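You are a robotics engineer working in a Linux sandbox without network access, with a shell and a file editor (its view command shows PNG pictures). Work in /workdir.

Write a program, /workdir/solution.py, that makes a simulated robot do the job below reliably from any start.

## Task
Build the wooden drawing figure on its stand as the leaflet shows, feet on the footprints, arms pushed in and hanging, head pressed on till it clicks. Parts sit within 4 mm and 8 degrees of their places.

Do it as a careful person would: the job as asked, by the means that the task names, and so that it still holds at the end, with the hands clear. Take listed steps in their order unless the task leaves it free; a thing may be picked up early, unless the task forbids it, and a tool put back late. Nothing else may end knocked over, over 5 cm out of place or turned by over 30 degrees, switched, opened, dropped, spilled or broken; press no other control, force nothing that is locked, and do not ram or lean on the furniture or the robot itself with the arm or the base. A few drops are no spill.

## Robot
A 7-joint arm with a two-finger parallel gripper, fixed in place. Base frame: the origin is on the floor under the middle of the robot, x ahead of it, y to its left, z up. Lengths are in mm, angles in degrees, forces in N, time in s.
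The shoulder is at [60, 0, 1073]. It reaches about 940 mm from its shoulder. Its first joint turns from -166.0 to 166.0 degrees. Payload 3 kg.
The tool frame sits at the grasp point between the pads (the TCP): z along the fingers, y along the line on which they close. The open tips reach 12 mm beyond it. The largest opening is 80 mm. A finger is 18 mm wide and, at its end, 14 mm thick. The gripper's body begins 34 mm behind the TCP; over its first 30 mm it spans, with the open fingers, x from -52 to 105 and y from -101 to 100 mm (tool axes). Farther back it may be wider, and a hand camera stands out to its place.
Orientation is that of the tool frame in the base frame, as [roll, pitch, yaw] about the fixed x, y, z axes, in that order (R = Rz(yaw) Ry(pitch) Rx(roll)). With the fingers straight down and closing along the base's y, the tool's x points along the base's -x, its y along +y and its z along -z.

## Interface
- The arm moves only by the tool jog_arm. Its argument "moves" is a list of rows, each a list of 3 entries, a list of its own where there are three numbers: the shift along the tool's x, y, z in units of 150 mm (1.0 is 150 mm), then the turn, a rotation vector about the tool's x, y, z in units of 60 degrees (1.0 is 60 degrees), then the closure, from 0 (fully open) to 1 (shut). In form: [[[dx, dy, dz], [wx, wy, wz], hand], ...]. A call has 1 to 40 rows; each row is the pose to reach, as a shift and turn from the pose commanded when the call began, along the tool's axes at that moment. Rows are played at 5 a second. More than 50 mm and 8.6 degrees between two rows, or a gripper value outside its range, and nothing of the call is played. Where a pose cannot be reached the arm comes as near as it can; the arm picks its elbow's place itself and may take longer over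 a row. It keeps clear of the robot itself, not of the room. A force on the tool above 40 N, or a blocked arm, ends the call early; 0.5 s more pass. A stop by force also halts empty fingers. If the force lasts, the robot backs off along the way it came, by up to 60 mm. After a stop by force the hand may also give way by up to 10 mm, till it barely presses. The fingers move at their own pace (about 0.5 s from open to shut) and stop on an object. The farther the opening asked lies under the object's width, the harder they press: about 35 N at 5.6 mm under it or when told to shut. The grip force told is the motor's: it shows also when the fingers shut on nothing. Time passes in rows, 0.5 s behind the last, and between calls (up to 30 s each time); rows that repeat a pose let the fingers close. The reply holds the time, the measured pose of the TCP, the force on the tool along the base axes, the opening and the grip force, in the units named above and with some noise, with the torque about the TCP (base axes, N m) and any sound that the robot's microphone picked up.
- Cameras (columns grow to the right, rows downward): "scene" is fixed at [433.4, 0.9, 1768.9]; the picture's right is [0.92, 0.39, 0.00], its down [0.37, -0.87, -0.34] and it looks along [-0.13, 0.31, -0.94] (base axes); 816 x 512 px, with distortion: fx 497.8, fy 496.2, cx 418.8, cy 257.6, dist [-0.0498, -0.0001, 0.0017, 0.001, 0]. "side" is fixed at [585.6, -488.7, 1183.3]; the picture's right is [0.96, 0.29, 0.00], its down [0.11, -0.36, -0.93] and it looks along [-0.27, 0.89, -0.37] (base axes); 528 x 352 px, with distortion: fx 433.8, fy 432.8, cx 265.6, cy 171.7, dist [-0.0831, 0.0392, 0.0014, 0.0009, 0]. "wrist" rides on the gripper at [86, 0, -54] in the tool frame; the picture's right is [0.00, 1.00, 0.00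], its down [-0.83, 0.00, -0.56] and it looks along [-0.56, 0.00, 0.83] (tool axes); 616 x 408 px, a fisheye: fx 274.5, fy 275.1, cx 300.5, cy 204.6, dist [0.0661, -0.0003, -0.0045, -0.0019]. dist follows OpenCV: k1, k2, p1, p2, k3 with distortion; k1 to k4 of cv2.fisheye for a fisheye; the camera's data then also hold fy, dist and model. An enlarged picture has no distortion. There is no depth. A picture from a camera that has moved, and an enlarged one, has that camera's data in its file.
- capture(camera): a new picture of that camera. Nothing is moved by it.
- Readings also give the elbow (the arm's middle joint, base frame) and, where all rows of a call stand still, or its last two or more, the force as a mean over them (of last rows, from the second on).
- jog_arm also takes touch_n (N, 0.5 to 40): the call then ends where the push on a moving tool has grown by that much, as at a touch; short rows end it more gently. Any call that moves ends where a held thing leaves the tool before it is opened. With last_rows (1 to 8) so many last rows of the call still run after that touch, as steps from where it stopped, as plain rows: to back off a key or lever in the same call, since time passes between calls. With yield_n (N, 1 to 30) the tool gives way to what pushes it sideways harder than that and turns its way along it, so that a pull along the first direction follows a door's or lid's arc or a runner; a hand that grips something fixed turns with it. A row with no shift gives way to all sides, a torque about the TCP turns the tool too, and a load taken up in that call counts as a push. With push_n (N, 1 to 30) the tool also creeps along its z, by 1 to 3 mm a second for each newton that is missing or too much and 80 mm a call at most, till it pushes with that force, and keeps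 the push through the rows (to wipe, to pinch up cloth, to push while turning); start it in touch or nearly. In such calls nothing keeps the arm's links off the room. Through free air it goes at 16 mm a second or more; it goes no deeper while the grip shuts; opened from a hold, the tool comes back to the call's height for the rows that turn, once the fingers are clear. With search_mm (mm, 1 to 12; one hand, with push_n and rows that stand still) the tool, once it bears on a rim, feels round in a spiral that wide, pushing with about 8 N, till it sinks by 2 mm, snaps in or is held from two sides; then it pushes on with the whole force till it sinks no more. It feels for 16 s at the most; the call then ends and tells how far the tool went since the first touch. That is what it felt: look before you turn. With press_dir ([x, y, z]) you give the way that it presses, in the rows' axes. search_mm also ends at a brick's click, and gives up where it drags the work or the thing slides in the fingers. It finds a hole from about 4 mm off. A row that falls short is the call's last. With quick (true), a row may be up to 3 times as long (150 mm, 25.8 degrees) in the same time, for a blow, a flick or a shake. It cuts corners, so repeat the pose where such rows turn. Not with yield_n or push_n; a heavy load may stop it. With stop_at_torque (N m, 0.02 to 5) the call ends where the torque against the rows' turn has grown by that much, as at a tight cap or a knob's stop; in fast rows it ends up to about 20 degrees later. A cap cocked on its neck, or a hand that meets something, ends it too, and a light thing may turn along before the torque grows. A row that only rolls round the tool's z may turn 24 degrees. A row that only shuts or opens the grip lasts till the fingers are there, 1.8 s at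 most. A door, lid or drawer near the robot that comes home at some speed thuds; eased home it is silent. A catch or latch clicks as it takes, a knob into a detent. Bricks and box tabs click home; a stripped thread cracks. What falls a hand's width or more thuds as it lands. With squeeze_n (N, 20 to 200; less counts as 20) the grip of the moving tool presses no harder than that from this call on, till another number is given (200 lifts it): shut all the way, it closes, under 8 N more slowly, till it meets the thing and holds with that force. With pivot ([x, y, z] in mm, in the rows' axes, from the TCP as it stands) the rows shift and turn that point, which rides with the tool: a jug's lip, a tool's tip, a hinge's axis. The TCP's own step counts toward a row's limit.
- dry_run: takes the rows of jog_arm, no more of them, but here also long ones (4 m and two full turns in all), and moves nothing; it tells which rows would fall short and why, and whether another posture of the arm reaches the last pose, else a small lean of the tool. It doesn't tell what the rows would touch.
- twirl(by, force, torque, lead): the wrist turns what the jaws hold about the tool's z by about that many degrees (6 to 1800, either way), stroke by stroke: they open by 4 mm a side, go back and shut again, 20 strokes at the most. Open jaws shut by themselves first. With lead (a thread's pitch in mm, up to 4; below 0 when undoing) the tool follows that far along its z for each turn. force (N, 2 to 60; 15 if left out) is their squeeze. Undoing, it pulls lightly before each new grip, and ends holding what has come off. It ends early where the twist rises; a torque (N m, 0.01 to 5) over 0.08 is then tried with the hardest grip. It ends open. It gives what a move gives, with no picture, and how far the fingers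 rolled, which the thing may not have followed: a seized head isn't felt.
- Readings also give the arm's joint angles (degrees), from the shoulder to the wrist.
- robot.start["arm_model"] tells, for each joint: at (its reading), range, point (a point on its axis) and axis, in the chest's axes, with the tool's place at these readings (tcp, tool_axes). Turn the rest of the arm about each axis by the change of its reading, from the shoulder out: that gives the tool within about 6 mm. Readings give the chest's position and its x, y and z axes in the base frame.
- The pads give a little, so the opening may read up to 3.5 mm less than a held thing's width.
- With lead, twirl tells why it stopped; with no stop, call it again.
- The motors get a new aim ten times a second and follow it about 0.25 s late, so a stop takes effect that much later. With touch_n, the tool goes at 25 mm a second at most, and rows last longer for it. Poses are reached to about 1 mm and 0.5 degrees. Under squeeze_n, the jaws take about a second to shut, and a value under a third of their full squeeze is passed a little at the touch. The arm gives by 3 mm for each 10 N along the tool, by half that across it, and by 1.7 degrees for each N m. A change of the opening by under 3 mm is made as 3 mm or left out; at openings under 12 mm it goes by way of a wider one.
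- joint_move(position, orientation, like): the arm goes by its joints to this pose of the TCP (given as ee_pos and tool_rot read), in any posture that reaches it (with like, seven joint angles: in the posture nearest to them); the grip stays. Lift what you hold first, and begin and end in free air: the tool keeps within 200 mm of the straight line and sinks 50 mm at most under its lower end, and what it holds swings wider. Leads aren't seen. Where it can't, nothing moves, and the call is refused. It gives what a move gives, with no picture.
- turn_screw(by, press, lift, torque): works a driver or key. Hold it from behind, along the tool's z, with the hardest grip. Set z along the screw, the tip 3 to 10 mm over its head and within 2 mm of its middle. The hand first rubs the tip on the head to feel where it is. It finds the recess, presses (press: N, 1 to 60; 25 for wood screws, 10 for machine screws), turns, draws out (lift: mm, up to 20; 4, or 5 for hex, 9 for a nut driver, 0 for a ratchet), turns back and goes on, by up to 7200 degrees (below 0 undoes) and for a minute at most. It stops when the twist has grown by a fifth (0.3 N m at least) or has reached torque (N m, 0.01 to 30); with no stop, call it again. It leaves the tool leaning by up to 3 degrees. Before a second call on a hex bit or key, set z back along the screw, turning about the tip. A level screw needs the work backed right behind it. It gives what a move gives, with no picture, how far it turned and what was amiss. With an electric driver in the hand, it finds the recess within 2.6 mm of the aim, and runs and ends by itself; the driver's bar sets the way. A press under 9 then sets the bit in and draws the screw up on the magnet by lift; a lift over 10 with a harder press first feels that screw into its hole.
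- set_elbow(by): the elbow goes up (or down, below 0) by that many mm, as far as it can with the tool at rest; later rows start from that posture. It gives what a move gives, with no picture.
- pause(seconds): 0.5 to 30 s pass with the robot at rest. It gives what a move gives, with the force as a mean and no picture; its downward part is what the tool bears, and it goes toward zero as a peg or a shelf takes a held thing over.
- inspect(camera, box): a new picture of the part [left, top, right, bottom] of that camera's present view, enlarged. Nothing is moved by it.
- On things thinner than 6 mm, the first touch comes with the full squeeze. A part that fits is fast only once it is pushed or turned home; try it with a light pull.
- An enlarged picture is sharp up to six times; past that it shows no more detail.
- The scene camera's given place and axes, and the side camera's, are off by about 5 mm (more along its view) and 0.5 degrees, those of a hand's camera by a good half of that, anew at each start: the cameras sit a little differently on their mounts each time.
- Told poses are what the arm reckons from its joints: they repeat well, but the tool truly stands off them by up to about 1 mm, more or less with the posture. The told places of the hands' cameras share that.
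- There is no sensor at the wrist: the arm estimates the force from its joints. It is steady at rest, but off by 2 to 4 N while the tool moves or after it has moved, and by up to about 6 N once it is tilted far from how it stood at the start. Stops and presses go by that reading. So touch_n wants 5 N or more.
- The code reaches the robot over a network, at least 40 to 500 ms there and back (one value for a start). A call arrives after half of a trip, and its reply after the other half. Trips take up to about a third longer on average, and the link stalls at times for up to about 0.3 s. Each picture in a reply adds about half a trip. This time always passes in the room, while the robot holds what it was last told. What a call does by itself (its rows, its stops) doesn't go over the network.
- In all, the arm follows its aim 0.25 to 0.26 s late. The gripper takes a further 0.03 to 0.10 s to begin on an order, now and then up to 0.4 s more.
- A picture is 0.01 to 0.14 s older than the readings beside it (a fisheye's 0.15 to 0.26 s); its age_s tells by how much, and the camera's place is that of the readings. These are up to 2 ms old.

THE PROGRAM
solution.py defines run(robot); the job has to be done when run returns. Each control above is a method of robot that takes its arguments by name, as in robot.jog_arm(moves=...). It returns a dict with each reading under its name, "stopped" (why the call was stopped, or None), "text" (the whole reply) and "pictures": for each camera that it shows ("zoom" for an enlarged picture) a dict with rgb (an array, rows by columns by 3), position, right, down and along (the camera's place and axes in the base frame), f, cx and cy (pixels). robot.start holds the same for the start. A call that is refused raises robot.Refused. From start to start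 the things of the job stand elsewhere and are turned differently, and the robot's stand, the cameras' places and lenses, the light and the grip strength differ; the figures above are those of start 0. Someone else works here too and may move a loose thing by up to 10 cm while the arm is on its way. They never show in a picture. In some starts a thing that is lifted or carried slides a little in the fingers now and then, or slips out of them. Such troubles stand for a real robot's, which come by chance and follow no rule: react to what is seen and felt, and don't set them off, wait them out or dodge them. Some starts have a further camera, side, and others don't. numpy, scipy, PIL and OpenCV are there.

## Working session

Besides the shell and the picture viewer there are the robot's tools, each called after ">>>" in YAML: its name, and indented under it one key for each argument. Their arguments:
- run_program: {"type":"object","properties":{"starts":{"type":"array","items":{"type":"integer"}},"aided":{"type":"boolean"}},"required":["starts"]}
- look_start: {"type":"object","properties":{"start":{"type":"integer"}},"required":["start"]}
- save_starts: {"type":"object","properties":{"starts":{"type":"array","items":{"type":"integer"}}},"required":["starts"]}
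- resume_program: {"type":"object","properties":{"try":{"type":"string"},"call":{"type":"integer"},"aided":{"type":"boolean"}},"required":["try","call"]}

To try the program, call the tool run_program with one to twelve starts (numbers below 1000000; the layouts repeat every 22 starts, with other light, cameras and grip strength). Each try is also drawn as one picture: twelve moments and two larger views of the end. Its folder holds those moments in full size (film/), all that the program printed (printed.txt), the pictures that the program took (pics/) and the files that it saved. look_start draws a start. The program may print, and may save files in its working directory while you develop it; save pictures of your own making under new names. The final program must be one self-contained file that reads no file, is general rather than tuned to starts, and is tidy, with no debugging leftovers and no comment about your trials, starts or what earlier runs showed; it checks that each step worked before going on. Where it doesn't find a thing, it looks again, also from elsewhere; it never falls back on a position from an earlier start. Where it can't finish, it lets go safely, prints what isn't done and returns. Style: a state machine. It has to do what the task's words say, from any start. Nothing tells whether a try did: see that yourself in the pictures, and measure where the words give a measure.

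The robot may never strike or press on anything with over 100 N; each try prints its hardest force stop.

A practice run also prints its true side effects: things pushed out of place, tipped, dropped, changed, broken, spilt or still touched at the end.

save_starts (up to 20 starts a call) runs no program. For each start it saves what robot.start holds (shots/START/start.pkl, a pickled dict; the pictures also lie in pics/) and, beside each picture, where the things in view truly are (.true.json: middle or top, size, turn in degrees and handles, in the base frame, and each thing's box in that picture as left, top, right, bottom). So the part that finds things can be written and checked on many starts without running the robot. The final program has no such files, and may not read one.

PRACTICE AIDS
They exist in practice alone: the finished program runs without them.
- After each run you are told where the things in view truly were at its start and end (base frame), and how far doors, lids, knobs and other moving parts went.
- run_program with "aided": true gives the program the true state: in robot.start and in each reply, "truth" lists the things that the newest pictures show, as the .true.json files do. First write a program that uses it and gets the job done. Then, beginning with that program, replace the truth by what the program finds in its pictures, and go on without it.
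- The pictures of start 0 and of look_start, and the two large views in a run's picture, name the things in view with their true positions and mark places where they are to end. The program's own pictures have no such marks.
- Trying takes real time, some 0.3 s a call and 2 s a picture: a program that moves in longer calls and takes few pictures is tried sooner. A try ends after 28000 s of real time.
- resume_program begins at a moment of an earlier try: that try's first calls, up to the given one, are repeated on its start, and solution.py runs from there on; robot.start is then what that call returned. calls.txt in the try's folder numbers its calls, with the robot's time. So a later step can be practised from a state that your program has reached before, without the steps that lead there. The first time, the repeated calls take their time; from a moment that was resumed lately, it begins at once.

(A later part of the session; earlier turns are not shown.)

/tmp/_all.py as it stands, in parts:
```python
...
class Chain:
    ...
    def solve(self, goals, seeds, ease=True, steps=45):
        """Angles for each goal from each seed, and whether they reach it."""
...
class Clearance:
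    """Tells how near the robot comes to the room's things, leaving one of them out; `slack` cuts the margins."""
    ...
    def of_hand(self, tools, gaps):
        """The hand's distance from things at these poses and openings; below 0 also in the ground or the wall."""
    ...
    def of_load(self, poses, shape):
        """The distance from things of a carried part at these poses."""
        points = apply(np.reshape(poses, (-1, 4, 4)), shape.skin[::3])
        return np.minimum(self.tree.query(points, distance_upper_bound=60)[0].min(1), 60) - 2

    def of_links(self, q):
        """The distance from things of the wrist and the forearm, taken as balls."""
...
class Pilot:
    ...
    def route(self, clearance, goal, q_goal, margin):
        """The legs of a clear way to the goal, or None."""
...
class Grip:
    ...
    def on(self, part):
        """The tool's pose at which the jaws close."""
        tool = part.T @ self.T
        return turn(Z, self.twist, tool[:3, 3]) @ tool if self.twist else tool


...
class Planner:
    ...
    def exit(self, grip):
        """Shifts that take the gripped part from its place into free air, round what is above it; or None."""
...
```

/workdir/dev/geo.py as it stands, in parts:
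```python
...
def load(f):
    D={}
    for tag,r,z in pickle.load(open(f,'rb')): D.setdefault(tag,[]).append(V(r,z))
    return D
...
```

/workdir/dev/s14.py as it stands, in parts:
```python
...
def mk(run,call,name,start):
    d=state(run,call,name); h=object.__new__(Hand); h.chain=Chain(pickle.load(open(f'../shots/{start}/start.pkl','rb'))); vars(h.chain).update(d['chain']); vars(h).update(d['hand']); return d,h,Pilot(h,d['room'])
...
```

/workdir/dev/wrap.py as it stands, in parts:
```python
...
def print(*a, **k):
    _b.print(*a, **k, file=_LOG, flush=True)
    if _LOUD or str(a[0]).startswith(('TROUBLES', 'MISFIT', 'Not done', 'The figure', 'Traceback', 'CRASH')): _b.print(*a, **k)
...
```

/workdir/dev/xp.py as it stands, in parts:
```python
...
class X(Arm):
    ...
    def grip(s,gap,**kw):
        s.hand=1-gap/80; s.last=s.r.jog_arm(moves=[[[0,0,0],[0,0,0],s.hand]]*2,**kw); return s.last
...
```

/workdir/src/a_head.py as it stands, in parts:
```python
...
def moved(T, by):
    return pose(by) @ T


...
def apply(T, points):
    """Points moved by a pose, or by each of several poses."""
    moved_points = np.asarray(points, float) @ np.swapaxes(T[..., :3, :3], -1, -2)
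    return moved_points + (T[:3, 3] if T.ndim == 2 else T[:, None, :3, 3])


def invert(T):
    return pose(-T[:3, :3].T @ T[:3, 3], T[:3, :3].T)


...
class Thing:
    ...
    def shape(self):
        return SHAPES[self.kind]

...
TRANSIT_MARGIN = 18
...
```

```bash
cd /workdir; cat src/f_hand.py; ls runs/038_start28/pics | sed -n '1,5p'; ls runs/038_start28/pics | wc -l; ls runs/038_start28/film
```

```text
# ---------------------------------------------------------------------------------------------------- the robot

class Trouble(Exception):
    """A step went otherwise than planned."""


class Refusal(Trouble):
    """The robot would not make a move."""


class Hand:
    """Moves the robot's tool, takes pictures with its camera and keeps its latest readings.

    `load` is the part in the jaws, with its pose in the tool frame. The camera's told places differ from those that
    follow from the tool's readings by `camera_offset`; `mount` is how it truly sits, against its nominal pose.
    """

    def __init__(self, robot):
        self.robot, self.chain = robot, Chain(robot.start)
        self.closure, self.load, self.rested = 0.0, None, True
        self.note(robot.start)
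        self.lens = robot.start["pictures"]["wrist"]
        self.camera_offset = self.lens["position"] - (self.at @ CAMERA)[:3, 3]
        self.mount, self.gains = np.eye(4), np.ones(3)

    def note(self, reply):
        self.at = pose(reply["ee_pos"], Rotation.from_euler("xyz", reply["tool_rot"], degrees=True).as_matrix())
        self.q, self.gap = np.array(reply["joint angles"], float), reply["finger_gap"]
        self.stopped, self.heard = reply.get("stopped"), str(reply.get("heard", ""))

    def order(self, control, **arguments):
        self.rested = False
        try:
            self.note(control(**arguments))
        except self.robot.Refused as refusal:
            raise Refusal(f"the robot refused a move: {refusal}") from refusal
        if self.load and self.gap < EMPTY_GAP:
            self.load = None
            raise Trouble("the part slipped out of the fingers")
        if self.stopped and "touch_n" not in arguments:
            raise Trouble(f"the arm was stopped: {self.stopped}")

    def trace(self, tools, touch=None):
        """Goes through these poses in short steps. With `touch` (N), tells whether a touch ended the move."""
        changes = [invert(self.at) @ tool for tool in tools]
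        rows = [[list(T[:3, 3] / 150), list(rotation_vector(T[:3, :3]) / 60), self.closure] for T in changes]
        self.order(self.robot.jog_arm, moves=rows, **({"touch_n": touch} if touch else {}))
        return bool(self.stopped)

    def slide(self, goal, step=30, touch=None):
        """Goes straight to a pose."""
        change = invert(self.at) @ goal
        way, twist = change[:3, 3], rotation_vector(change[:3, :3])
        count = int(np.clip(max(np.linalg.norm(way) / step, np.linalg.norm(twist) / 5) + 1, 1, 40))
        shares = np.arange(1, count + 1) / count
        return self.trace([self.at @ moved(turn(twist, share), way * share) for share in shares], touch)

    def swing(self, tools, q):
        """Goes to the last of these poses by the joints, else through all of them; tells whether it got there."""
        goal = tools[-1]
        angles = Rotation.from_matrix(goal[:3, :3]).as_euler("xyz", degrees=True)
        try:
            self.order(self.robot.joint_move, position=list(goal[:3, 3]), orientation=list(angles), like=list(q))
        except Refusal:
            self.trace(tools)
        return np.abs(self.at - goal)[:3].max(0) @ [30, 30, 30, 1] < 6 and np.abs(self.q - q).max() < 30

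    def set_gap(self, gap):
        self.load, self.closure = None, float(np.clip(1 - gap / 80, 0, 1))
        self.order(self.robot.jog_arm, moves=[[[0, 0, 0], [0, 0, 0], self.closure]] * 2)

    def wait(self, seconds):
        self.order(self.robot.pause, seconds=seconds)
        self.rested = True

    def carried(self):
        return Thing(self.load.kind, self.at @ self.load.T)

    def viewpoint(self, points, azimuth, elevation, distance):
        """The tool pose that sees the points from there, aimed off them so that the jaws and their load hide little."""
        along = -turn(np.cross(heading(azimuth), Z), elevation)[:3, :3] @ heading(azimuth)
        straight = pose((points.min(0) + points.max(0)) / 2 - distance * along, axes(along, heading(azimuth - 90)))
        aims = grid((8, 18), (0, 20, -20, 32, -32)) if self.load else np.array([(8, 0)])
        tools = np.array([straight @ turn(X, -lead) @ turn(Y, swerve) @ invert(CAMERA) for lead, swerve in aims])
        shares = share_in_sight(tools, some(points, 200), self.gap, self.load.pieces if self.load else ())
        return tools[np.argmax(shares - np.linalg.norm(aims, axis=1) / 400)]

    def photograph(self, points, of_load=False):
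        """An enlarged picture of the hand camera that takes in these points."""
        if not self.rested:
            self.wait(0.5)
        local = apply(invert(self.at @ CAMERA), points)
        off_axis = np.hypot(local[:, 0], local[:, 1]) + 1e-9
        angle = np.arctan2(off_axis, local[:, 2])
        radius = self.lens["f"] * angle * (1 + self.lens["dist"][0] * angle ** 2)
        size = np.array(self.lens["rgb"].shape[1::-1])
        pixels = np.clip(local[:, :2] * (radius / off_axis)[:, None] + [self.lens["cx"], self.lens["cy"]], 0, size)
        half = int(np.clip(np.ptp(pixels, axis=0).max() / 2 + 12, 50, size[1] / 2 - 4))
        middle = np.clip((pixels.min(0) + pixels.max(0)) / 2, half, size - half).astype(int)
        reply = self.robot.inspect(camera="wrist", box=[int(n) for n in (*(middle - half), *(middle + half))])
        view = View(reply["pictures"]["zoom"], self.gains)
        view.told = moved(view.told, -self.camera_offset)
        self.gains, view.T = view.gains, view.told @ self.mount
        view.covered = view.silhouette([apply(self.at, p) for p in hand_pieces(self.gap, 0.5)[:7]], 2)
        if self.load and not of_load:
            view.covered |= view.silhouette(self.carried().pieces, round(1.5 * view.scale(self.at[:3, 3])))
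        return view


class Pilot:
    """Takes the hand through free air, on the lowest way that keeps it and its load clear of all things."""

    def __init__(self, hand, room):
        self.hand, self.room, self.chain = hand, room, hand.chain

    def free_space(self, clearance, tools, q):
        space, load = np.minimum(clearance.of_hand(tools, self.hand.gap), clearance.of_links(q)), self.hand.load
        if load:
            above = self.room.headroom(apply(tools @ load.T, load.shape.corners)).min(1)
            space = np.minimum(space, np.minimum(clearance.of_load(tools @ load.T, load.shape), above))
        return space

    def can_slide(self, clearance, start, end, margin):
        """Whether the straight way between two poses near the present one is within reach and clear."""
        tools = line(start, end)
        q, reached = self.chain.solve(tools, np.tile(self.hand.q, (len(tools), 1)), ease=False, steps=12)
        return reached.all() and self.free_space(clearance, tools, q).min() >= margin

    def leg(self, start, q_start, goal, q_goal):
        """Tool poses and joint angles along a straight line of the joints."""
        count = int(max(np.abs(q_goal - q_start).max() / 1.5, 3))
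        share = np.linspace(0, 1, count + 1)[:, None]
        q = q_start + share * (q_goal - q_start)
        tools = self.chain.forward(q)[0]
        tools[:, :3, 3] += (1 - share) * (start - tools[0])[:3, 3] + share * (goal - tools[-1])[:3, 3]
        tools[-1] = goal
        return tools, q

    def stopover(self, end, q, q_other, level):
        """A pose at this level above one end of a way, with its posture; or None. If need be, it is drawn in towards
        the robot and turned part way to the posture at the other end."""
        shares = np.array([[0], [0.15], [0.3], [0.5]])
        seeds = q + shares * (q_other - q)
        tools = self.chain.forward(seeds)[0]
        tools[:, :3, 3] = end[:3, 3] + (level - end[2, 3]) * (Z - 2 * shares * heading(azimuth_of(end[:3, 3])))
        postures, reached = self.chain.solve(tools, seeds, ease=False, steps=20)
        return (tools[reached][0], postures[reached][0]) if reached.any() else None

    def route(self, clearance, goal, q_goal, margin):
        """The legs of a clear way to the goal, or None."""
        ends, q_ends = np.array([self.hand.at, goal]), np.array([self.hand.q, q_goal])
        space_at_ends = self.free_space(clearance, ends, q_ends)
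        if space_at_ends[1] < 0:
            return None
        low, high = np.sort(ends[:, 2, 3])
        for level in np.r_[np.arange(low, high - 20, 45), high + np.array([0, 25, 50, 80, 120, 170, 230, 300, 380])]:
            lower = np.flatnonzero(ends[:, 2, 3] < level - 1)
            stops = [self.stopover(ends[i], q_ends[i], q_ends[1 - i], level) for i in lower]
            stops = [(ends[0], q_ends[0]), *filter(None, stops), (goal, q_goal)]
            legs = [self.leg(*a, *b) for a, b in zip(stops, stops[1:])]
            tools, q = (np.concatenate(column) for column in zip(*legs))
            from_ends = np.linalg.norm(tools[:, None, :3, 3] - ends[:, :3, 3], axis=2)
            wanted = np.minimum(margin, (space_at_ends - 1.5 + 0.1 * from_ends).min(1))
            if np.all(self.free_space(clearance, tools, q) >= wanted):
                return legs
        return None

    def travel(self, *goals, like=None):
        """Goes to the first of these poses that can be reached, in a posture like the given one; tells if it did."""
        clearance = Clearance(self.room, self.chain)
        for margin in (TRANSIT_MARGIN, 3):
            for goal in goals:
                if like is None:
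                    (q,), (strain,) = self.chain.postures(goal, lambda q: np.abs(q - self.hand.q).max(1) / 200)
                    reached = np.isfinite(strain)
                else:
                    (q,), (reached,) = self.chain.solve(goal, [like], ease=False, steps=20)
                legs = self.route(clearance, goal, q, margin) if reached else None
                if legs and self.follow(legs):
                    return True
        return False

    def follow(self, legs):
        for tools, q in legs:
            for rows in np.array_split(np.arange(1, len(q)), math.ceil(len(q) / 30)):
                if not self.hand.swing(tools[rows], q[rows[-1]]):
                    return False
        return True

    def views(self, points, *sights, details=()):
        """Pictures of the points, or of each of these details of them, from about these (azimuth, elevation,
        distance), where the hand can get there."""
        views = []
        options = [(0, 0, 1), (0, 8, 1), (15, 0, 1), (-15, 0, 1), (0, 8, 1.25), (0, -10, 1), (30, 0, 1), (-30, 0, 1)]
        for azimuth, elevation, distance in sights:
            poses = [self.hand.viewpoint(points, azimuth + a, elevation + e, distance * d) for a, e, d in options]
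            if self.travel(*poses):
                views += [self.hand.photograph(detail) for detail in details or [points]]
        return views
000_scene.json
000_scene.png
000_side.json
000_side.png
000_wrist.json
350
00_0s.png
01_31s.png
02_80s.png
03_129s.png
04_182s.png
05_289s.png
06_398s.png
07_612s.png
08_716s.png
09_838s.png
10_1032s.png
11_1177s.png
```

```bash
cd /workdir; ls runs/038_start28/*.xz | tail -22 | xargs -n1 basename | tr '\n' ' '; cat dev/s14.py; cat dev/wrap.py | head -120
```

```text
s0696_survey.xz s0723_approach.xz s0723_choose.xz s0745_check_hold.xz s0748_align.xz s0753_recover.xz s0772_check_hold.xz s0775_align.xz s0780_recover.xz s0798_check_hold.xz s0801_align.xz s0806_recover.xz s0824_check_hold.xz s0833_check_hold.xz s0841_choose.xz s0841_survey.xz s0869_approach.xz s0869_choose.xz s0890_check_hold.xz s0893_align.xz s0898_recover.xz s0917_check_hold.xz from t12 import *
def mk(run,call,name,start):
    d=state(run,call,name); h=object.__new__(Hand); h.chain=Chain(pickle.load(open(f'../shots/{start}/start.pkl','rb'))); vars(h.chain).update(d['chain']); vars(h).update(d['hand']); return d,h,Pilot(h,d['room'])
if __name__=='__main__':
  for call in (719,803,924):
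    d,h,P=mk('032_start8',call,'recover',8); plan=d['plan']; room=d['room']
    goal=moved(plan.goal.T@invert(h.load.T),plan.goal.out*plan.goal.standoff); cl=Clearance(room,h.chain)
    (q,),(ok,)=h.chain.solve(goal,[plan.q],ease=False,steps=20)
    print(call,'from',h.q.round(),h.at[:3,3].round(),'to',q.round(),goal[:3,3].round(),ok,'space',P.free_space(cl,np.array([h.at,goal]),np.array([h.q,q])))
    ends,q_ends=np.array([h.at,goal]),np.array([h.q,q]); low,high=np.sort(ends[:,2,3])
    for level in high+np.array([0,50,120,230,380]):
        raised=np.array([moved(T,Z*max(0,level-T[2,3])) for T in ends]); qr,ok=h.chain.solve(raised,q_ends,ease=False,steps=20)
        t,qq=P.leg(raised[0],qr[0],raised[1],qr[1])
        print('   ',level.round(),ok,'hand',cl.of_hand(t,h.gap).min().round(),'links',cl.of_links(qq).min().round(),'load',cl.of_load(t@h.load.T,h.load.shape).min().round(),'zmin',t[:,2,3].min().round(),'wall',room.headroom(t[:,:3,3]).min().round())


# ======================================================================== development only
import time as _time, pickle as _pickle, traceback as _tb, json as _json
import builtins as _b
_LOG = open('log.txt', 'w')
def print(*a, **k):
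    _b.print(*a, **k, file=_LOG, flush=True)
    if _LOUD or str(a[0]).startswith(('TROUBLES', 'MISFIT', 'Not done', 'The figure', 'Traceback', 'CRASH')): _b.print(*a, **k)
_LOUD = False
np.set_printoptions(precision=1, suppress=True, linewidth=200)
_S = dict(n=0, calls=0, truth=None, clock=0, t0=_time.time(), job=None, fits=[])
class _Robot:
    def __init__(s, r): s._r = r; s.start = r.start; s.Refused = r.Refused
    def __getattr__(s, name):
        f = getattr(s._r, name)
        def call(**a):
            try: rep = f(**a)
            except s.Refused as e:
                print('      REFUSED', name, e, {k: np.round(v) for k, v in a.items() if k != 'moves'}, 'from', np.round(_S['rep']['joint angles'])); raise
            _S['calls'] += 1; _S['clock'] = rep.get('clock', _S['clock'])
            if 'truth' in rep: _S['truth'] = rep['truth']
            if rep.get('heard'): print('      heard', rep['heard'], 'call', _S['calls'])
            if rep.get('stopped') and 'touch_n' not in a: print('      stopped', rep['stopped'], rep.get('contact_force'))
            if 'contact_force' in rep: _S['rep'] = rep; _S['F'] = rep['contact_force']
            if a.get('touch_n', 0) > 20: print('      push', a['touch_n'], rep['stopped'], rep['contact_force'], rep['ee_pos'])
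            return rep
        return call
def _patch(cls, name, after):
    f = getattr(cls, name) if isinstance(cls, type) else cls[name]
    def g(*a, **k):
        r = f(*a, **k); after(r, *a, **k); return r
    g.__name__ = name
    setattr(cls, name, g) if isinstance(cls, type) else cls.__setitem__(name, g)
def _tag(v, *a, **k): v.call = _S['calls']; v.at = a[0].at.copy(); v.gap = a[0].gap
_patch(Hand, 'photograph', _tag)
def _save(tag, views, pieces, fit):
    ims = []
    for v in views:
        im = np.clip(v.rgb[..., ::-1], 0, 255).astype(np.uint8).copy(); im[v.covered] //= 2
        for u in v.outline([apply(fit.T, p) for p in pieces], 9)[1]:
            cv2.circle(im, (int(u[0] * 16), int(u[1] * 16)), 20, (255, 0, 255), -1, cv2.LINE_AA, 4)
        ims.append(cv2.resize(im, (520, 520), interpolation=cv2.INTER_AREA))
    ims = ims[-6:]
    cv2.imwrite('f%04d_%s.jpg' % (_S['calls'], tag.replace(' ', '_')), np.hstack(ims), [cv2.IMWRITE_JPEG_QUALITY, 80])
def _d(T0, T1, R=np.eye(3), at=np.zeros(3)):
    return '%s %s' % ((apply(T1, at) - apply(T0, at)) @ R, rotation_vector(T1[:3, :3] @ T0[:3, :3].T) @ R)
def _ml(fit, views, room, part):
    print('    loose %-11s n%d sup %.2f/%d d %s' % (part.kind, len(views), fit.support, fit.seen, _d(part.T, fit.T, at=part.shape.middle)))
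    _save('loose ' + part.kind, views, part.shape.pieces, fit)
def _mh(fit, view, room, tool, part):
    print('    held  %-11s sup %.2f/%d d %s gap %.1f' % (part.kind, fit.support, fit.seen, _d(part.T, fit.T, tool[:3, :3], apply(invert(part.T), tool[:3, 3])), view.gap))
    _save('held ' + part.kind, [view], part.shape.pieces, fit)
def _mb(fit, views, room, slot, turning=True):
    D = room.drawn(slot.name)
    print('    built %-15s n%d sup %.2f/%d vs drawn %s' % (slot.name, len(views), fit.support, fit.seen, _d(D, fit.T, room.stand.T[:3, :3])))
    if not turning or slot.name == list(room.built)[-1] or fit.support < 0.5: _save('built ' + slot.name, views, SHAPES[slot.kind].pieces, fit)
def _mf(fit, views, room):
    print('    prints n%d sup %.2f/%d d %s' % (len(views), fit.support, fit.seen, _d(room.stand.T, fit.T))); _save('prints', views, FOOTPRINTS, fit)
for _n, _f in (('measure_loose', _ml), ('measure_held', _mh), ('measure_built', _mb), ('measure_footprints', _mf)): _patch(globals(), _n, _f)
_patch(globals(), 'fit_mount', lambda r, *a: print('    mount', r[0][:3, 3], rotation_vector(r[0][:3, :3]).round(2).tolist(), 'sup %.2f' % r[1].support, 'stand', r[1].T[:3, 3], round(azimuth_of(r[1].T[:3, 0]), 1)))
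_patch(globals(), 'find_parts', lambda r, *a: print('    parts', [(p.kind, p.middle.round().astype(int).tolist(), round(angle_between(p.T[:3, 2], Z))) for p in r[0]], 'strays', len(r[1])))
_patch(globals(), 'shows_strays', lambda r, *a: r and print('    strays seen'))
_patch(Job, 'press', lambda r, s, seated, force: print('    press %d -> h %.1f F %s gap %.1f' % (force, r, _S['rep']['contact_force'], s.hand.gap)))
_patch(Job, 'tool_at_joint', lambda r, s, by: abs(by @ s.plan.goal.out) < 0.01 and print('    hover err', ((lambda e: e - s.plan.goal.out * (e @ s.plan.goal.out))((s.hand.at - r)[:3, 3])).round(2).tolist(), 'hop', by))
def _lean(r, s):
    g = s.plan.goal; R = axes(Z, -g.out); tip = (apply(s.hand.carried().T, [27, 0, 0]) - apply(g.T, [11, 0, 0])) @ R
    print('  tip', tip, 'lean %.1f' % r, 'F', np.array(_S.get('F', [0, 0, 0])) @ R)
_patch(Job, 'lean', _lean)
_patch(globals(), 'measure_lean', lambda fit, view, room: (print('    leanfit %.2f/%d' % (fit.support, fit.seen), end=''), _save('lean', [view], SHAPES['chest block'].pieces, fit)))
_patch(Job, 'sights', lambda r, s, target, h, c: print('    sights h %.0f' % h, [((p - r[0])[:3, 3].round().astype(int).tolist(), round(float(share_in_sight(p[None], target, s.hand.gap, s.hand.load.pieces)[0]), 2)) for p in r[1]]))
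def _describe(plan, room):
    G = plan.grip.on(plan.part); P = plan.goal.T @ plan.grip.T; S = room.stand.T
    return '%s tilt %.0f cost %.2f | z %.1f open %.0f/%.0f tw %d%s | pick lean %.0f | place lean %.0f from %.0f cam %s spin %d | exit %s' % (plan.goal.slot.name if plan.goal.slot else 'REST ' + plan.part.kind, angle_between(plan.part.T[:3, 2], Z), plan.cost, plan.grip.T[2, 3], plan.grip.width, plan.grip.opening, plan.grip.twist, ' over' * plan.grip.overhead, lean_of(G), lean_of(P), azimuth_of(-P[:3, 2] @ S[:3, :3]), 'up' if P[2, 0] > 0.05 else 'down' if P[2, 0] < -.05 else '-', plan.goal.spin, np.round(plan.exit[-1]) if len(plan.exit) else '')
def _dump(job, state):
    h = job.hand
    d = dict(room=job.room, plan=job.plan, zones=job.zones, way_back=job.way_back, at_figure=job.at_figure, clicked=job.clicked, counts=job.counts, state=state,
             hand={k: getattr(h, k) for k in ('closure', 'load', 'camera_offset', 'rested', 'mount', 'gains', 'at', 'q', 'gap')}, chain=vars(h.chain), lens={k: (v if k != 'rgb' else np.zeros(v.shape, bool)[:, :, :0]) for k, v in h.lens.items()})
    def plain(o, memo={}):
        if isinstance(o, (Thing, Room, Plan, Grip, Goal, TableTop)):
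            if id(o) not in seen: seen[id(o)] = r = {'__cls': type(o).__name__}; r.update({k: plain(v) for k, v in vars(o).items()})
            return seen[id(o)]
        if isinstance(o, Slot): return {'__slot': o.name}
        if isinstance(o, dict): return {k: plain(v) for k, v in o.items()}
        if isinstance(o, list): return [plain(v) for v in o]
        if isinstance(o, np.ndarray) and o.size > 20000 and o.dtype == float: return o.astype(np.float16)
        return o
    seen = {}
    import lzma
    open('s%04d_%s.xz' % (_S['calls'], state), 'wb').write(lzma.compress(_pickle.dumps(plain(d)), preset=0))
def _unplain(o, seen):
    if isinstance(o, dict):
        if '__slot' in o: return SLOTS[o['__slot']]
        if '__cls' in o:
            if id(o) not in seen:
                seen[id(o)] = r = object.__new__(globals()[o['__cls']]); vars(r).update({k: _unplain(v, seen) for k, v in o.items() if k != '__cls'})
            return seen[id(o)]
        return {k: _unplain(v, seen) for k, v in o.items()}
    if isinstance(o, list): return [_unplain(v, seen) for v in o]
    if isinstance(o, np.ndarray) and o.dtype == np.float16: return o.astype(float)
    return o
def _undump(blob):
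    import lzma
    return _unplain(_pickle.loads(lzma.decompress(blob)), {})
_RESUME = None
def run(robot):
    robot = _Robot(robot); first = 'find_stand'
    if _RESUME:
        import base64
        d = _undump(base64.b64decode(_RESUME[1])); _S['calls'] = _RESUME[0]
        job = object.__new__(Job); h = object.__new__(Hand); h.robot = robot; h.chain = object.__new__(Chain); vars(h.chain).update(d['chain']); h.lens = d['lens']; vars(h).update(d['hand']); h.stopped = None; h.heard = ''
        job.robot, job.hand, job.chain, job.room = robot, h, h.chain, d['room']; job.pilot = Pilot(h, job.room); job.counts = Counter(d['counts'])
        for k in ('plan', 'zones', 'way_back', 'at_figure'): setattr(job, k, d[k])
        first = d['state']; job.clicked = d.get('clicked', False); job.room.shunned = getattr(job.room, 'shunned', []); job.room.slack = getattr(job.room, 'slack', 0)
        if job.room.table and not hasattr(job.room.table, 'plain'): job.room.table.plain = job.room.table.inland
    else: job = Job(robot)
    state = getattr(job, first); troubles = []; plan = None
    while state:
        name = state.__name__
        if job.plan is not plan and job.plan: plan = job.plan; print('  PLAN', _describe(plan, job.room))
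```

```bash
cd /workdir; cat src/e_room.py src/g_plan.py
```

```text
# ---------------------------------------------------------------------------------------------------- the room

def hand_boxes(gap, margin):
    """The hand as boxes (low and high corners in the tool frame), grown by `margin` safety margins.

    The fingers come first, then the body, the box at its back, the camera, the flange, its handle and its lead.
    """
    y = gap / 2
    finger = np.array([[-9, y, -8, 9, y + 14, 11.4, 2], [-10, y + 1, -21, 10, y + 21, -8, 2.5],
                       [-11, y + 1, -34, 11, y + 27, -21, 3]])
    boxes = np.vstack([finger, finger[:, [0, 4, 2, 3, 1, 5, 6]] * [1, -1, 1, 1, -1, 1, 1],
                       [[-21, -103, -102, 21, 103, -34, 5], [-32, -50, -102, 32, 50, -76, 5],
                        [-53, -18, -82, 0, 18, -39, 5], [0, -18, -102, 112, 18, -40, 5],
                        [-45, -45, -165, 45, 45, -100, 6], [-66, -72, -150, 0, 0, -106, 4],
                        [-8, 0, -128, 8, 103, -100, 4]]])
    return boxes[:, :3] - margin * boxes[:, 6:], boxes[:, 3:6] + margin * boxes[:, 6:]


def hand_pieces(gap, margin=1):
    corners = box((0, 0, 0), (1, 1, 1))
    return [low + corners * (high - low) for low, high in zip(*hand_boxes(gap, margin))]


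def share_in_sight(tools, points, gap, load=()):
    """For each tool pose, the share of the points that the hand camera sees past the hand and the load's pieces."""
    local = apply(np.linalg.inv(tools @ CAMERA), points)
    rays, flat = local / np.linalg.norm(local, axis=-1, keepdims=True), local[..., :2] / np.maximum(local[..., 2:], 5)
    seen = (np.abs(rays[..., 0]) < 0.75) & (np.abs(rays[..., 1]) < 0.6) & (rays[..., 2] > 0.5)
    for block in [*hand_pieces(gap, 0.5)[:7], *load]:
        cone = apply(invert(CAMERA), block)
        sides = ConvexHull(cone[:, :2] / np.maximum(cone[:, 2:], 5)).equations
        seen &= (flat @ sides[:, :2].T + sides[:, 2]).max(-1) > 0.02
    return seen.mean(1)


class Cloud:
    """Points on things, sorted into cells so that only those near the hand need be looked at."""

    def __init__(self, points, cell=12):
        _, first, self.cell_of = np.unique(points // cell, axis=0, return_index=True, return_inverse=True)
        self.points, self.span = points.T.astype(np.float32), 1.5 * cell
        self.samples = self.points[:, first]

    def from_hand(self, tools, gap, margin=1):
        """For each tool pose, how far the hand stays from the points (about, 30 at most; below 0 it hits one)."""
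        low, high = (corner.astype(np.float32).T[..., None] for corner in hand_boxes(gap, margin))
        middle, half = (low + high) / 2, (high - low) / 2

        def distances(tool, points):
            x, y, z = np.abs((tool[:3, :3].T @ (points - tool[:3, 3:]))[:, None] - middle) - half
            return np.maximum(np.maximum(x, y), z).min(0)

        nearest = []
        for tool in np.reshape(tools, (-1, 4, 4)).astype(np.float32):
            cells = np.flatnonzero(np.abs(self.samples - tool[:3, 3:]).max(0) < 230)
            rough = distances(tool, self.samples[:, cells])
            bound = rough.min(initial=30)
            if bound >= 0:
                near = np.zeros(self.samples.shape[1], bool)
                near[cells[rough < bound + self.span]] = True
                bound = distances(tool, self.points[:, near[self.cell_of.ravel()]]).min(initial=30)
            nearest.append(bound)
        return np.array(nearest, float)


class Room:
    """What is known of the table and the things on it.

    `shunned` lists tool poses at which a step went wrong. Plans may cut the safety margins by `slack`.
    """

    def __init__(self):
        self.table_height = NOMINAL_TABLE_HEIGHT
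        self.table = None
        self.stand = self.leaflet = self.hanger = None
        self.boards, self.loose, self.built = [], [], {}
        self.clutter = np.zeros((0, 3))
        self.shunned, self.slack = [], 0

    def fixtures(self):
        return [thing for thing in (self.stand, self.leaflet, self.hanger) if thing]

    def parts(self):
        return self.loose + list(self.built.values())

    def ground(self, points):
        """The height of what lies under each point: table, board or stand."""
        height = np.full(points.shape[:-1], float(self.table_height))
        for board in self.boards:
            within = np.all(np.abs(apply(invert(board.T), points)[..., :2]) < board.shape.high[:2] + 2, -1)
            height[within] = board.T[2, 3]
        if self.stand:
            within = np.linalg.norm(points[..., :2] - self.stand.T[:2, 3], axis=-1) < self.stand.shape.high[0] + 2
            height[within] = self.stand.T[2, 3]
        return height

    def headroom(self, points):
        """How far points are above the ground and before the wall; till the leaflet is seen, above all things."""
        if not self.leaflet:
            return points[..., 2] - self.table_height - TALLEST_THING
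        before_wall = self.leaflet.shape.high[1] - apply(invert(self.leaflet.T), points)[..., 1]
        return np.minimum(points[..., 2] - self.ground(points), before_wall)

    def obstacles(self, without=None):
        pins = [apply(board.T, BOARD_PINS) for board in self.boards
                if not self.hanger or np.linalg.norm(self.hanger.T[:3, 3] - board.T[:3, 3]) > 200]
        things = [thing.skin for thing in self.fixtures() + self.parts() if thing is not without]
        return np.vstack([self.clutter] + pins + things)

    def drawn(self, name):
        """A slot's pose as the leaflet shows it."""
        return self.stand.T @ SLOTS[name].T

    def seat(self, slot):
        """A slot's pose on its carriers as they were last seen."""
        T = self.drawn(slot.name)
        if not slot.carriers:
            return T
        if slot.kind == "arm":
            return self.built["chest block"].T @ invert(self.drawn("chest block")) @ T
        tips = [Z * self.built[name].shape.high[2] for name in slot.carriers]
        seen = np.array([apply(self.built[name].T, tip) for name, tip in zip(slot.carriers, tips)])
        drawn = np.array([apply(self.drawn(name), tip) for name, tip in zip(slot.carriers, tips)])
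        twist = azimuth_of((seen[-1] - seen[0]) @ T[:3, :3]) if len(tips) > 1 else 0
        return moved(T @ turn(Z, twist), np.mean(seen - drawn, 0))

    def misfit(self, slot):
        """How far a built part stands out of its seat, and how far it is turned about its peg where that matters."""
        local = invert(self.seat(slot)) @ self.built[slot.name].T
        return local[:3, 3] @ slot.axis, 0.0 if slot.kind in ROUND else rotation_vector(local[:3, :3]) @ slot.axis

    def sits_within(self, slot, most_out, most_spin):
        out, spin = self.misfit(slot)
        return out <= most_out and abs(spin) <= most_spin

    def open_slots(self):
        """The empty slots of the first step that is not done."""
        return next(filter(None, ([slot for slot in step if slot.name not in self.built] for step in STEPS)), [])

    def after(self, plan):
        """The room as it will be once a plan is carried out."""
        room, slot = copy.copy(self), plan.goal.slot
        room.loose = [other for other in self.loose if other is not plan.part]
        if slot:
            room.built = {**self.built, slot.name: Thing(slot.kind, self.seat(slot))}
        else:
            room.loose.append(Thing(plan.part.kind, plan.goal.T))
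        return room


class Clearance:
    """Tells how near the robot comes to the room's things, leaving one of them out; `slack` cuts the margins."""

    def __init__(self, room, chain, without=None, slack=0):
        self.room, self.chain, self.slack = room, chain, slack
        points = np.vstack([room.obstacles(without), np.zeros(3)])
        self.cloud, self.tree = Cloud(points), cKDTree(points)

    def of_hand(self, tools, gaps):
        """The hand's distance from things at these poses and openings; below 0 also in the ground or the wall."""
        tools = np.reshape(tools, (-1, 4, 4))
        gaps, distance = np.broadcast_to(gaps, len(tools)), np.zeros(len(tools))
        for gap in np.unique(gaps):
            rows = np.flatnonzero(gaps == gap)
            depth = self.room.headroom(apply(tools[rows], np.vstack(hand_pieces(gap)))).min(1)
            distance[rows] = np.where(depth < 0, depth, np.inf)
            rows = rows[depth > -5]
            distance[rows] = np.minimum(distance[rows], self.cloud.from_hand(tools[rows], gap))
        return distance + self.slack

    def of_load(self, poses, shape):
        """The distance from things of a carried part at these poses."""
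        points = apply(np.reshape(poses, (-1, 4, 4)), shape.skin[::3])
        return np.minimum(self.tree.query(points, distance_upper_bound=60)[0].min(1), 60) - 2

    def of_links(self, q):
        """The distance from things of the wrist and the forearm, taken as balls."""
        tools, joints, directions = self.chain.forward(q)
        elbow, wrist, hinge = joints[:, 3], joints[:, 4], directions[:, 5]
        balls = [(apply(tools, [[0, 0, z]])[:, 0], 55) for z in (-190, -245)]
        balls += [(wrist + side * hinge, 66) for side in (-65, 0, 65)]
        balls += [(wrist + share * (elbow - wrist), 95) for share in (0.25, 0.5, 0.75, 1)]
        gaps = [np.minimum(self.tree.query(centre, distance_upper_bound=radius + 30)[0], self.room.headroom(centre))
                - radius for centre, radius in balls]
        return np.min(gaps, 0) + 3 * self.slack


# ---------------------------------------------------------------------------------------------------- planning

@dataclass(eq=False)
class Grip:
    """A way to take a part: the tool's pose in the part's frame, the width held, the opening and the arm's posture.

    With a `twist` the jaws come askew and turn a lying part square as they close. With `overhead` the hand comes
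    down from above rather than along its fingers.
    """
    T: np.ndarray
    width: float
    opening: float
    cost: float = 0
    twist: float = 0
    overhead: bool = False
    q: np.ndarray = None

    def on(self, part):
        """The tool's pose at which the jaws close."""
        tool = part.T @ self.T
        return turn(Z, self.twist, tool[:3, 3]) @ tool if self.twist else tool


@dataclass(eq=False)
class Goal:
    """Where a part is to go: into a slot, turned by `spin` about its peg, or (with no slot) to rest at T.

    `watched` are groups of points that the hand camera should have in sight there.
    """
    T: np.ndarray
    cost: float = 0
    slot: Slot = None
    spin: float = 0
    standoff: float = 50
    watched: tuple = ()

    @property
    def out(self):
        return self.T[:3, :3] @ self.slot.axis if self.slot else Z


@dataclass(eq=False)
class Plan:
    """How a part gets to its goal: the grip, the shifts that lift it out, and the arm's posture at the goal."""
    part: Thing
    grip: Grip
    goal: Goal
    q: np.ndarray
    cost: float
    exit: list = ()


def lean_of(tools):
    return np.degrees(np.arccos(np.clip(-tools[..., 2, 2], -1, 1)))


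def approach(tools, overhead):
    """The poses that lead to a grip, from the grip outwards."""
    near = [backed(tools, back) for back in (0, 20, LAST_LOOK)]
    return near + [moved(near[-1], Z * far) if overhead else backed(near[-1], far) for far in (25, 50, 75, 100)]


def blindness(grips, goal):
    """For each grip, the cost of what the hand camera would not see of the goal's watched points."""
    tools, gap = goal.T @ np.array([grip.T for grip in grips]), np.mean([grip.width for grip in grips])
    shares = np.reshape([share_in_sight(tools, points, gap) for points in goal.watched], (-1, len(grips)))
    return 4 * ramp(shares, 0.8, 0.3).sum(0)


def slot_goals(room, slot):
    """The ways in which a part can go into a slot. An arm is best let go when it nearly hangs."""
    seat = room.seat(slot)
    if slot.kind == "arm":
        spins = np.outer((0, 10, 17, 25, 35, 45, 60, 75, 90), (1, -1)).ravel()[1:]
        watched = apply(seat, np.vstack(SHAPES["arm"].pieces[:2])[::13]), some(room.built["chest block"].skin, 40)
        return [Goal(seat @ turn(slot.axis, spin), abs(spin) / 40, slot, spin, 70, watched) for spin in spins]
    spins = range(0, 360, 15 if slot.kind in ROUND else 360 if slot.kind == "lower leg" else 180)
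    top = max([part.corners[:, 2].max() for part in room.built.values()] + [seat[2, 3] + slot.travel])
    return [Goal(seat @ turn(slot.axis, spin), 0, slot, spin, top - seat[2, 3] + 35) for spin in spins]


def rest_goals(room, part, lift=0):
    """Free, level places to put a part down, best standing, else the way it lay; `lift` mm above the ground."""
    spots = np.column_stack([grid(*[np.arange(-600, 601, 25)] * 2) + room.stand.T[:2, 3], np.zeros(49 ** 2)])
    spots[:, 2] = room.ground(spots)
    reach = part.shape.radius if part.kind == "arm" else 40
    level = np.ptp(room.ground(spots[:, None] + lathe((0, reach))[::5]), axis=1) < 1
    handy = np.abs(np.linalg.norm(spots[:, :2], axis=1) - 550) < 150
    safe = (room.table.depth(spots) > 80) & (room.table.smooth_round(spots) > 0.6 * reach)
    spots = spots[level & handy & safe & (room.headroom(spots + 200 * Z) > 190)]
    space = cKDTree(room.obstacles(part)[:, :2]).query(spots[:, :2])[0]
    merit = np.minimum(space, 140) - 0.1 * np.linalg.norm(spots - part.middle, axis=1)
    merit[space < reach + 15] = -np.inf
    attitudes = [(part.T[:3, :3], 3)] + [(np.eye(3), 0)] * (part.kind not in ("head", "arm"))
    goals = []
    while len(goals) < 60 and np.isfinite(merit).any():
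        spot = spots[merit.argmax()]
        for R, cost in attitudes:
            T = pose(R=R)
            T = moved(T, -np.r_[apply(T, part.shape.middle)[:2], apply(T, part.shape.corners)[:, 2].min()])
            goals += [Goal(moved(H @ T, spot + lift * Z), cost + (140 - merit.max()) / 50) for H in headings(0, 30)]
        merit[np.linalg.norm(spots - spot, axis=1) < 90] = -np.inf
    return goals


class Planner:
    """Chooses how to grip a part so that the hand is clear of all things both where it takes it and where it goes."""

    def __init__(self, room, chain, part, slack=0.0):
        self.room, self.chain, self.part = room, chain, part
        self.clearance, self.skin = Clearance(room, chain, part, room.slack + slack), Cloud(part.shape.skin)

    def price(self, ways, comfort):
        """The cost and the posture for candidates whose hand passes these (tool poses, gaps); the first is the end."""
        space = np.full(len(ways[0][0]), 99.0)
        for tools, gaps in ways:
            rows = space >= 0
            space[rows] = np.minimum(space[rows], self.clearance.of_hand(tools[rows], gaps[rows]))
        cost, postures = np.full(len(space), np.inf), np.zeros((len(space), 7))
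        rows = np.flatnonzero(space >= 0)
        if len(rows):
            q, strain = self.chain.postures(ways[0][0][rows], lambda q: 9 * ramp(self.clearance.of_links(q), 25, 0))
            for tools, _ in ways[::2]:
                passed, reached = self.chain.solve(tools[rows], q, ease=False, steps=10)
                roomy = np.minimum(passed - self.chain.low, self.chain.high - passed).min(1) > 7
                strain[~reached | ~roomy | (self.clearance.of_links(passed) < 5)] = np.inf
            cost[rows], postures[rows] = 0.3 * strain + ramp(space[rows], comfort, 0) ** 2, q
        for failed in self.room.shunned:
            cost += ramp(np.linalg.norm((ways[0][0] - failed)[:, :3] * [60, 60, 60, 1], axis=(1, 2)), 50, 10)
        return cost, postures

    def candidates(self, twists):
        """All grips with about level jaws, from above or from the side, the cheapest first."""
        part, grips = self.part, []
        leans, depths = np.arange(-130, 131, 10), (3, 5.5, 8)
        tips = np.array([turn(Y, lean) @ pose(R=axes(-Z, X)) @ shift(z=-depth) for lean in leans for depth in depths])
        shallow = np.tile([0.05, 0, 0.25], len(leans))
        end_on = 0.5 * ramp(np.abs(np.repeat(leans, len(depths)) + 58), 35, 15)
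        for site in GRIP_SITES[part.kind]:
            hand = np.vstack(hand_pieces(site.width + 9))
            for spin in site.spins or azimuth_of(part.T[2, :3]) + np.arange(0, 360, 15):
                poses = shift(z=site.height) @ turn(Z, spin) @ turn(X, site.skew) @ tips
                tools = part.T @ poses
                roll, lean = np.abs(tools[:, 2, 1]), lean_of(tools)
                costs = site.cost + shallow + end_on + (lean / 60) ** 2 + 2 * roll
                rows = np.flatnonzero((roll < 0.4) & (lean < 95))
                rows = rows[self.room.headroom(apply(tools[rows], hand)).min(1) >= 0]
                for twist in twists:
                    span = round((site.width + 22 * abs(heading(twist)[1])) / heading(twist)[0])
                    grips += [Grip(poses[i], site.width, span + play, costs[i] + cost + abs(twist) / 30, twist)
                              for i in rows for play, cost in ((16, 0), (9, 0.5))]
        return sorted(grips, key=lambda grip: grip.cost)

    def suits(self, grip):
        """Whether the hand meets the part with its pads alone."""
        entry = invert(self.part.T) @ grip.on(self.part)
        checks = [(grip.T, grip.width + RELEASE_PLAY)] + [(entry, grip.opening)] * bool(grip.twist)
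        return (all(self.skin.from_hand([backed(T, back) for back in (0, 12, 25)], gap, 0.6).min() >= 0
                    for T, gap in checks) and self.skin.from_hand(grip.T, grip.width + 1.5, 0).min() >= 0)

    def grips(self, enough=70, twists=(0,)):
        """Grips that the hand can get to."""
        candidates, found = self.candidates(twists), []
        for first in range(0, len(candidates), 150):
            batch = np.array(candidates[first:first + 150])
            tools, gaps = np.array([g.on(self.part) for g in batch]), np.array([g.opening for g in batch])
            rows = np.flatnonzero(self.clearance.of_hand(tools, gaps) >= 0)
            rows = rows[np.array([self.suits(grip) for grip in batch[rows]], bool)]
            for overhead in (False, True):
                costs, postures = self.price([(way, gaps[rows]) for way in approach(tools[rows], overhead)], 14)
                found += [replace(grip, cost=grip.cost + cost, overhead=overhead, q=q)
                          for grip, cost, q in zip(batch[rows], costs, postures) if np.isfinite(cost)]
                rows = rows[np.isinf(costs)]
            if len(found) >= enough:
                break
        return found

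    def placings(self, grips, goals, enough=25):
        """Plans that take the part with one of the grips to one of the goals, the cheapest first."""
        pairs = [(grip, goal) for grip in grips for goal in goals]
        if not pairs:
            return []
        tools = np.array([goal.T @ grip.T for grip, goal in pairs])
        costs = np.array([grip.cost + goal.cost for grip, goal in pairs]) + (lean_of(tools) / 70) ** 2
        costs += np.transpose([blindness(grips, goal) for goal in goals]).ravel()
        order = [i for i in np.argsort(costs) if lean_of(tools[i]) < 100]
        plans = []
        for first in range(0, len(order), 100):
            rows = order[first:first + 100]
            ends, widths = tools[rows], np.array([pairs[i][0].width for i in rows])
            lifts = np.array([pose(pairs[i][1].out * pairs[i][1].standoff) - np.eye(4) for i in rows])
            ways = [(backed(ends, back), widths + RELEASE_PLAY) for back in (0, 20, 45, 60, BACK_OFF)]
            ways += [(ends + lifts * share, widths) for share in (0.12, 0.3, 0.6, 1)]
            plans += [Plan(self.part, *pairs[i], q, costs[i] + cost)
                      for i, cost, q in zip(rows, *self.price(ways, 5)) if np.isfinite(cost)]
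            if len(plans) >= enough:
                break
        return sorted(plans, key=lambda plan: plan.cost)

    def exit(self, grip):
        """Shifts that take the gripped part from its place into free air, round what is above it; or None."""
        start, hold, shape = grip.on(self.part), invert(grip.T), self.part.shape
        turning = [turn(Z, grip.twist * share, start[:3, 3]) @ self.part.T for share in np.linspace(0, 1, 6)]
        space = self.clearance.of_load(turning, shape)
        least = min(2, space[0] - 1)
        asides = [0 * X] + [heading(azimuth) * far for far in (40, 90) for azimuth in range(0, 360, 45)]
        for rise, aside in product((20, 4), asides) if space.min() >= least else ():
            corners = [0 * Z, rise * Z, rise * Z + aside]
            way = np.concatenate([line(moved(start, a), moved(start, b)) for a, b in zip(corners, corners[1:])])
            tools = np.concatenate([way, [moved(way[-1], Z * z) for z in range(30, 181, 10)]])
            hand, load = self.clearance.of_hand(tools, grip.width), self.clearance.of_load(tools @ hold, shape)
            if hand.min() >= 0 and load.min() >= least:
                tight = np.flatnonzero(np.minimum(hand, load)[len(way):] < TRANSIT_MARGIN)
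                shifts = corners[1:] * bool(aside.any()) + [corners[-1] + Z * (40 + 10 * max(tight, default=-1))]
                poses = [moved(start, by) for by in shifts]
                if self.chain.solve(poses, [grip.q] * len(poses), ease=False, steps=15)[1].all():
                    return shifts
        return None

    def carry(self, grips, goals):
        """The cheapest plan that lifts the part and takes it to one of the goals; or None."""
        while plans := self.placings(grips, goals):
            for plan in plans:
                if plan.grip in grips:
                    plan.exit = self.exit(plan.grip)
                    if plan.exit:
                        return plan
                    grips = [grip for grip in grips if grip is not plan.grip]
        return None


def plan_step(room, chain, slots, look_ahead=True):
    """The plan for the next of these slots; of a pair, the one that also leaves a good way for the other part."""
    parts = [part for part in room.loose if part.kind == slots[0].kind]
    options = []
    for part in parts:
        planner = Planner(room, chain, part)
        grips = planner.grips()
        options += [plan for plan in (planner.carry(grips, slot_goals(room, slot)) for slot in slots) if plan]
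    if look_ahead and len(slots) > 1 and len(parts) > 1:
        for plan in options:
            others = [slot for slot in slots if slot is not plan.goal.slot]
            second = plan_step(room.after(plan), chain, others, False)
            plan.cost += second.cost if second else 20
    return min(options, key=lambda plan: plan.cost, default=None)


def detours(room, chain, kind):
    """Plans that put a part of this kind, or else one that is in its way, down elsewhere."""
    wanted = [part for part in room.loose if part.kind == kind]
    distances = {part: min(np.linalg.norm(part.middle - other.middle) for other in wanted) for part in room.loose}
    for part in sorted((part for part in room.loose if distances[part] < 140), key=distances.get):
        planner = Planner(room, chain, part)
        lying_rod = part.kind in ("arm", "thigh", "lower leg") and abs(part.T[2, 2]) < 0.5
        grips = planner.grips(25, (0, 15, -15, 30, -30, 45, -45) if lying_rod else (0,))
        goals = rest_goals(room, part)
        while plan := planner.carry(grips, goals):
            yield plan
            goals = [goal for goal in goals if np.trace(goal.T[:3, :3].T @ plan.goal.T[:3, :3]) < 1.5]


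def plan_detour(room, chain, slots):
    """The first detour after which one of the slots can be filled; with slack, else the first of all; else None."""
    first = None
    for plan in detours(room, chain, slots[0].kind):
        if plan_step(room.after(plan), chain, slots, False):
            return plan
        first = first or plan
    return first if room.slack else None


def plan_touch_up(room, chain, slot):
    """A plan that takes a built part where it sits and sets it right; or None. An arm serves to turn the chest."""
    arms = [arm for arm in STEPS[-1] if arm.name in room.built and slot.name in arm.carriers]
    for handle in arms + [slot]:
        planner = Planner(room, chain, room.built[handle.name])
        plans = planner.placings(planner.grips(120), [Goal(room.seat(handle), slot=handle, standoff=0)])
        if plans:
            return plans[0]
    return None
```

```bash
cd /workdir/dev; cat > s24.py <<'E'
from s14 import *
d,h,P=mk('038_start28',648,'approach',6); plan=d['plan']; room=d['room']
tool=plan.grip.on(plan.part); room.loose.remove(plan.part)
h.load=Thing('arm',invert(plan.grip.T)); h.at=moved(tool,plan.exit[-1]); h.gap=14
h.q=h.chain.solve(h.at,[plan.grip.q],ease=False,steps=20)[0][0]
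goal=moved(plan.goal.T@plan.grip.T,plan.goal.out*plan.goal.standoff); cl=Clearance(room,h.chain)
(q,),(ok,)=h.chain.solve(goal,[plan.q],ease=False,steps=20)
legs=P.route(cl,goal,q,TRANSIT_MARGIN); print(TRANSIT_MARGIN, 'stand',room.stand.T[:3,3], 'head', room.built['head'].middle)
n=661
for tools,qq in legs:
    for rows in np.array_split(np.arange(1,len(qq)),math.ceil(len(qq)/30)):
        n+=1
        print('call',n,'q',qq[rows[-1]].round())
        for r in rows[::5].tolist()+[rows[-1]]:
            print('   ',tools[r,:3,3].round(),'load mid',apply(tools[r]@h.load.T,h.load.shape.middle).round(),'hand %.0f load %.0f links %.0f'%(cl.of_hand(tools[r],14)[0],cl.of_load(tools[r]@h.load.T,h.load.shape)[0],cl.of_links(qq[r:r+1])[0]))
E
python3 s24.py; python3 - <<'E'
import json,glob
E
ls /workdir/runs/038_start28/pics | grep -E "^06[5-7]"
```

```text
18 stand [409.47 377.61 761.17] head [ 409.71  378.12 1056.65]
call 662 q [  8.  14.   2.  98.   4.  64. -51.]
    [696. 123. 825.] load mid [701. 115. 817.] hand 30 load 58 links 212
    [708. 125. 890.] load mid [712. 118. 882.] hand 24 load 58 links 277
    [711. 126. 956.] load mid [715. 118. 948.] hand 30 load 58 links 321
    [ 706.  125. 1024.] load mid [ 710.  117. 1016.] hand 30 load 58 links 324
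    [ 693.  123. 1092.] load mid [ 697.  115. 1083.] hand 30 load 58 links 335
    [ 693.  123. 1092.] load mid [ 697.  115. 1083.] hand 30 load 58 links 335
call 663 q [ 35.  27.   1.  78.  -3.  96. -25.]
    [ 690.  136. 1090.] load mid [ 694.  128. 1082.] hand 30 load 58 links 324
    [ 667.  199. 1084.] load mid [ 671.  190. 1076.] hand 30 load 58 links 272
    [ 637.  257. 1079.] load mid [ 640.  248. 1071.] hand 30 load 58 links 223
    [ 602.  309. 1076.] load mid [ 604.  300. 1069.] hand 30 load 58 links 182
    [ 561.  356. 1075.] load mid [ 563.  346. 1069.] hand 30 load 58 links 150
    [ 561.  356. 1075.] load mid [ 563.  346. 1069.] hand 30 load 58 links 150
call 664 q [ 63.  39.   0.  59. -10. 128.   2.]
    [ 552.  365. 1075.] load mid [ 554.  354. 1069.] hand 30 load 58 links 145
    [ 506.  404. 1076.] load mid [ 509.  393. 1071.] hand 30 load 54 links 125
    [ 457.  438. 1079.] load mid [ 460.  426. 1076.] hand 30 load 21 links 115
    [ 406.  466. 1085.] load mid [ 408.  454. 1083.] hand 30 load 40 links 117
    [ 351.  488. 1092.] load mid [ 354.  476. 1092.] hand 30 load 58 links 128
    [ 351.  488. 1092.] load mid [ 354.  476. 1092.] hand 30 load 58 links 128
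call 665 q [ 62.  41.   1.  73.  -9. 112.   4.]
    [ 352.  489. 1080.] load mid [ 355.  477. 1080.] hand 30 load 58 links 127
    [ 354.  491. 1019.] load mid [ 356.  479. 1019.] hand 30 load 58 links 125
    [351. 488. 972.] load mid [354. 476. 972.] hand 30 load 53 links 128
066_zoom.json
066_zoom.png
```

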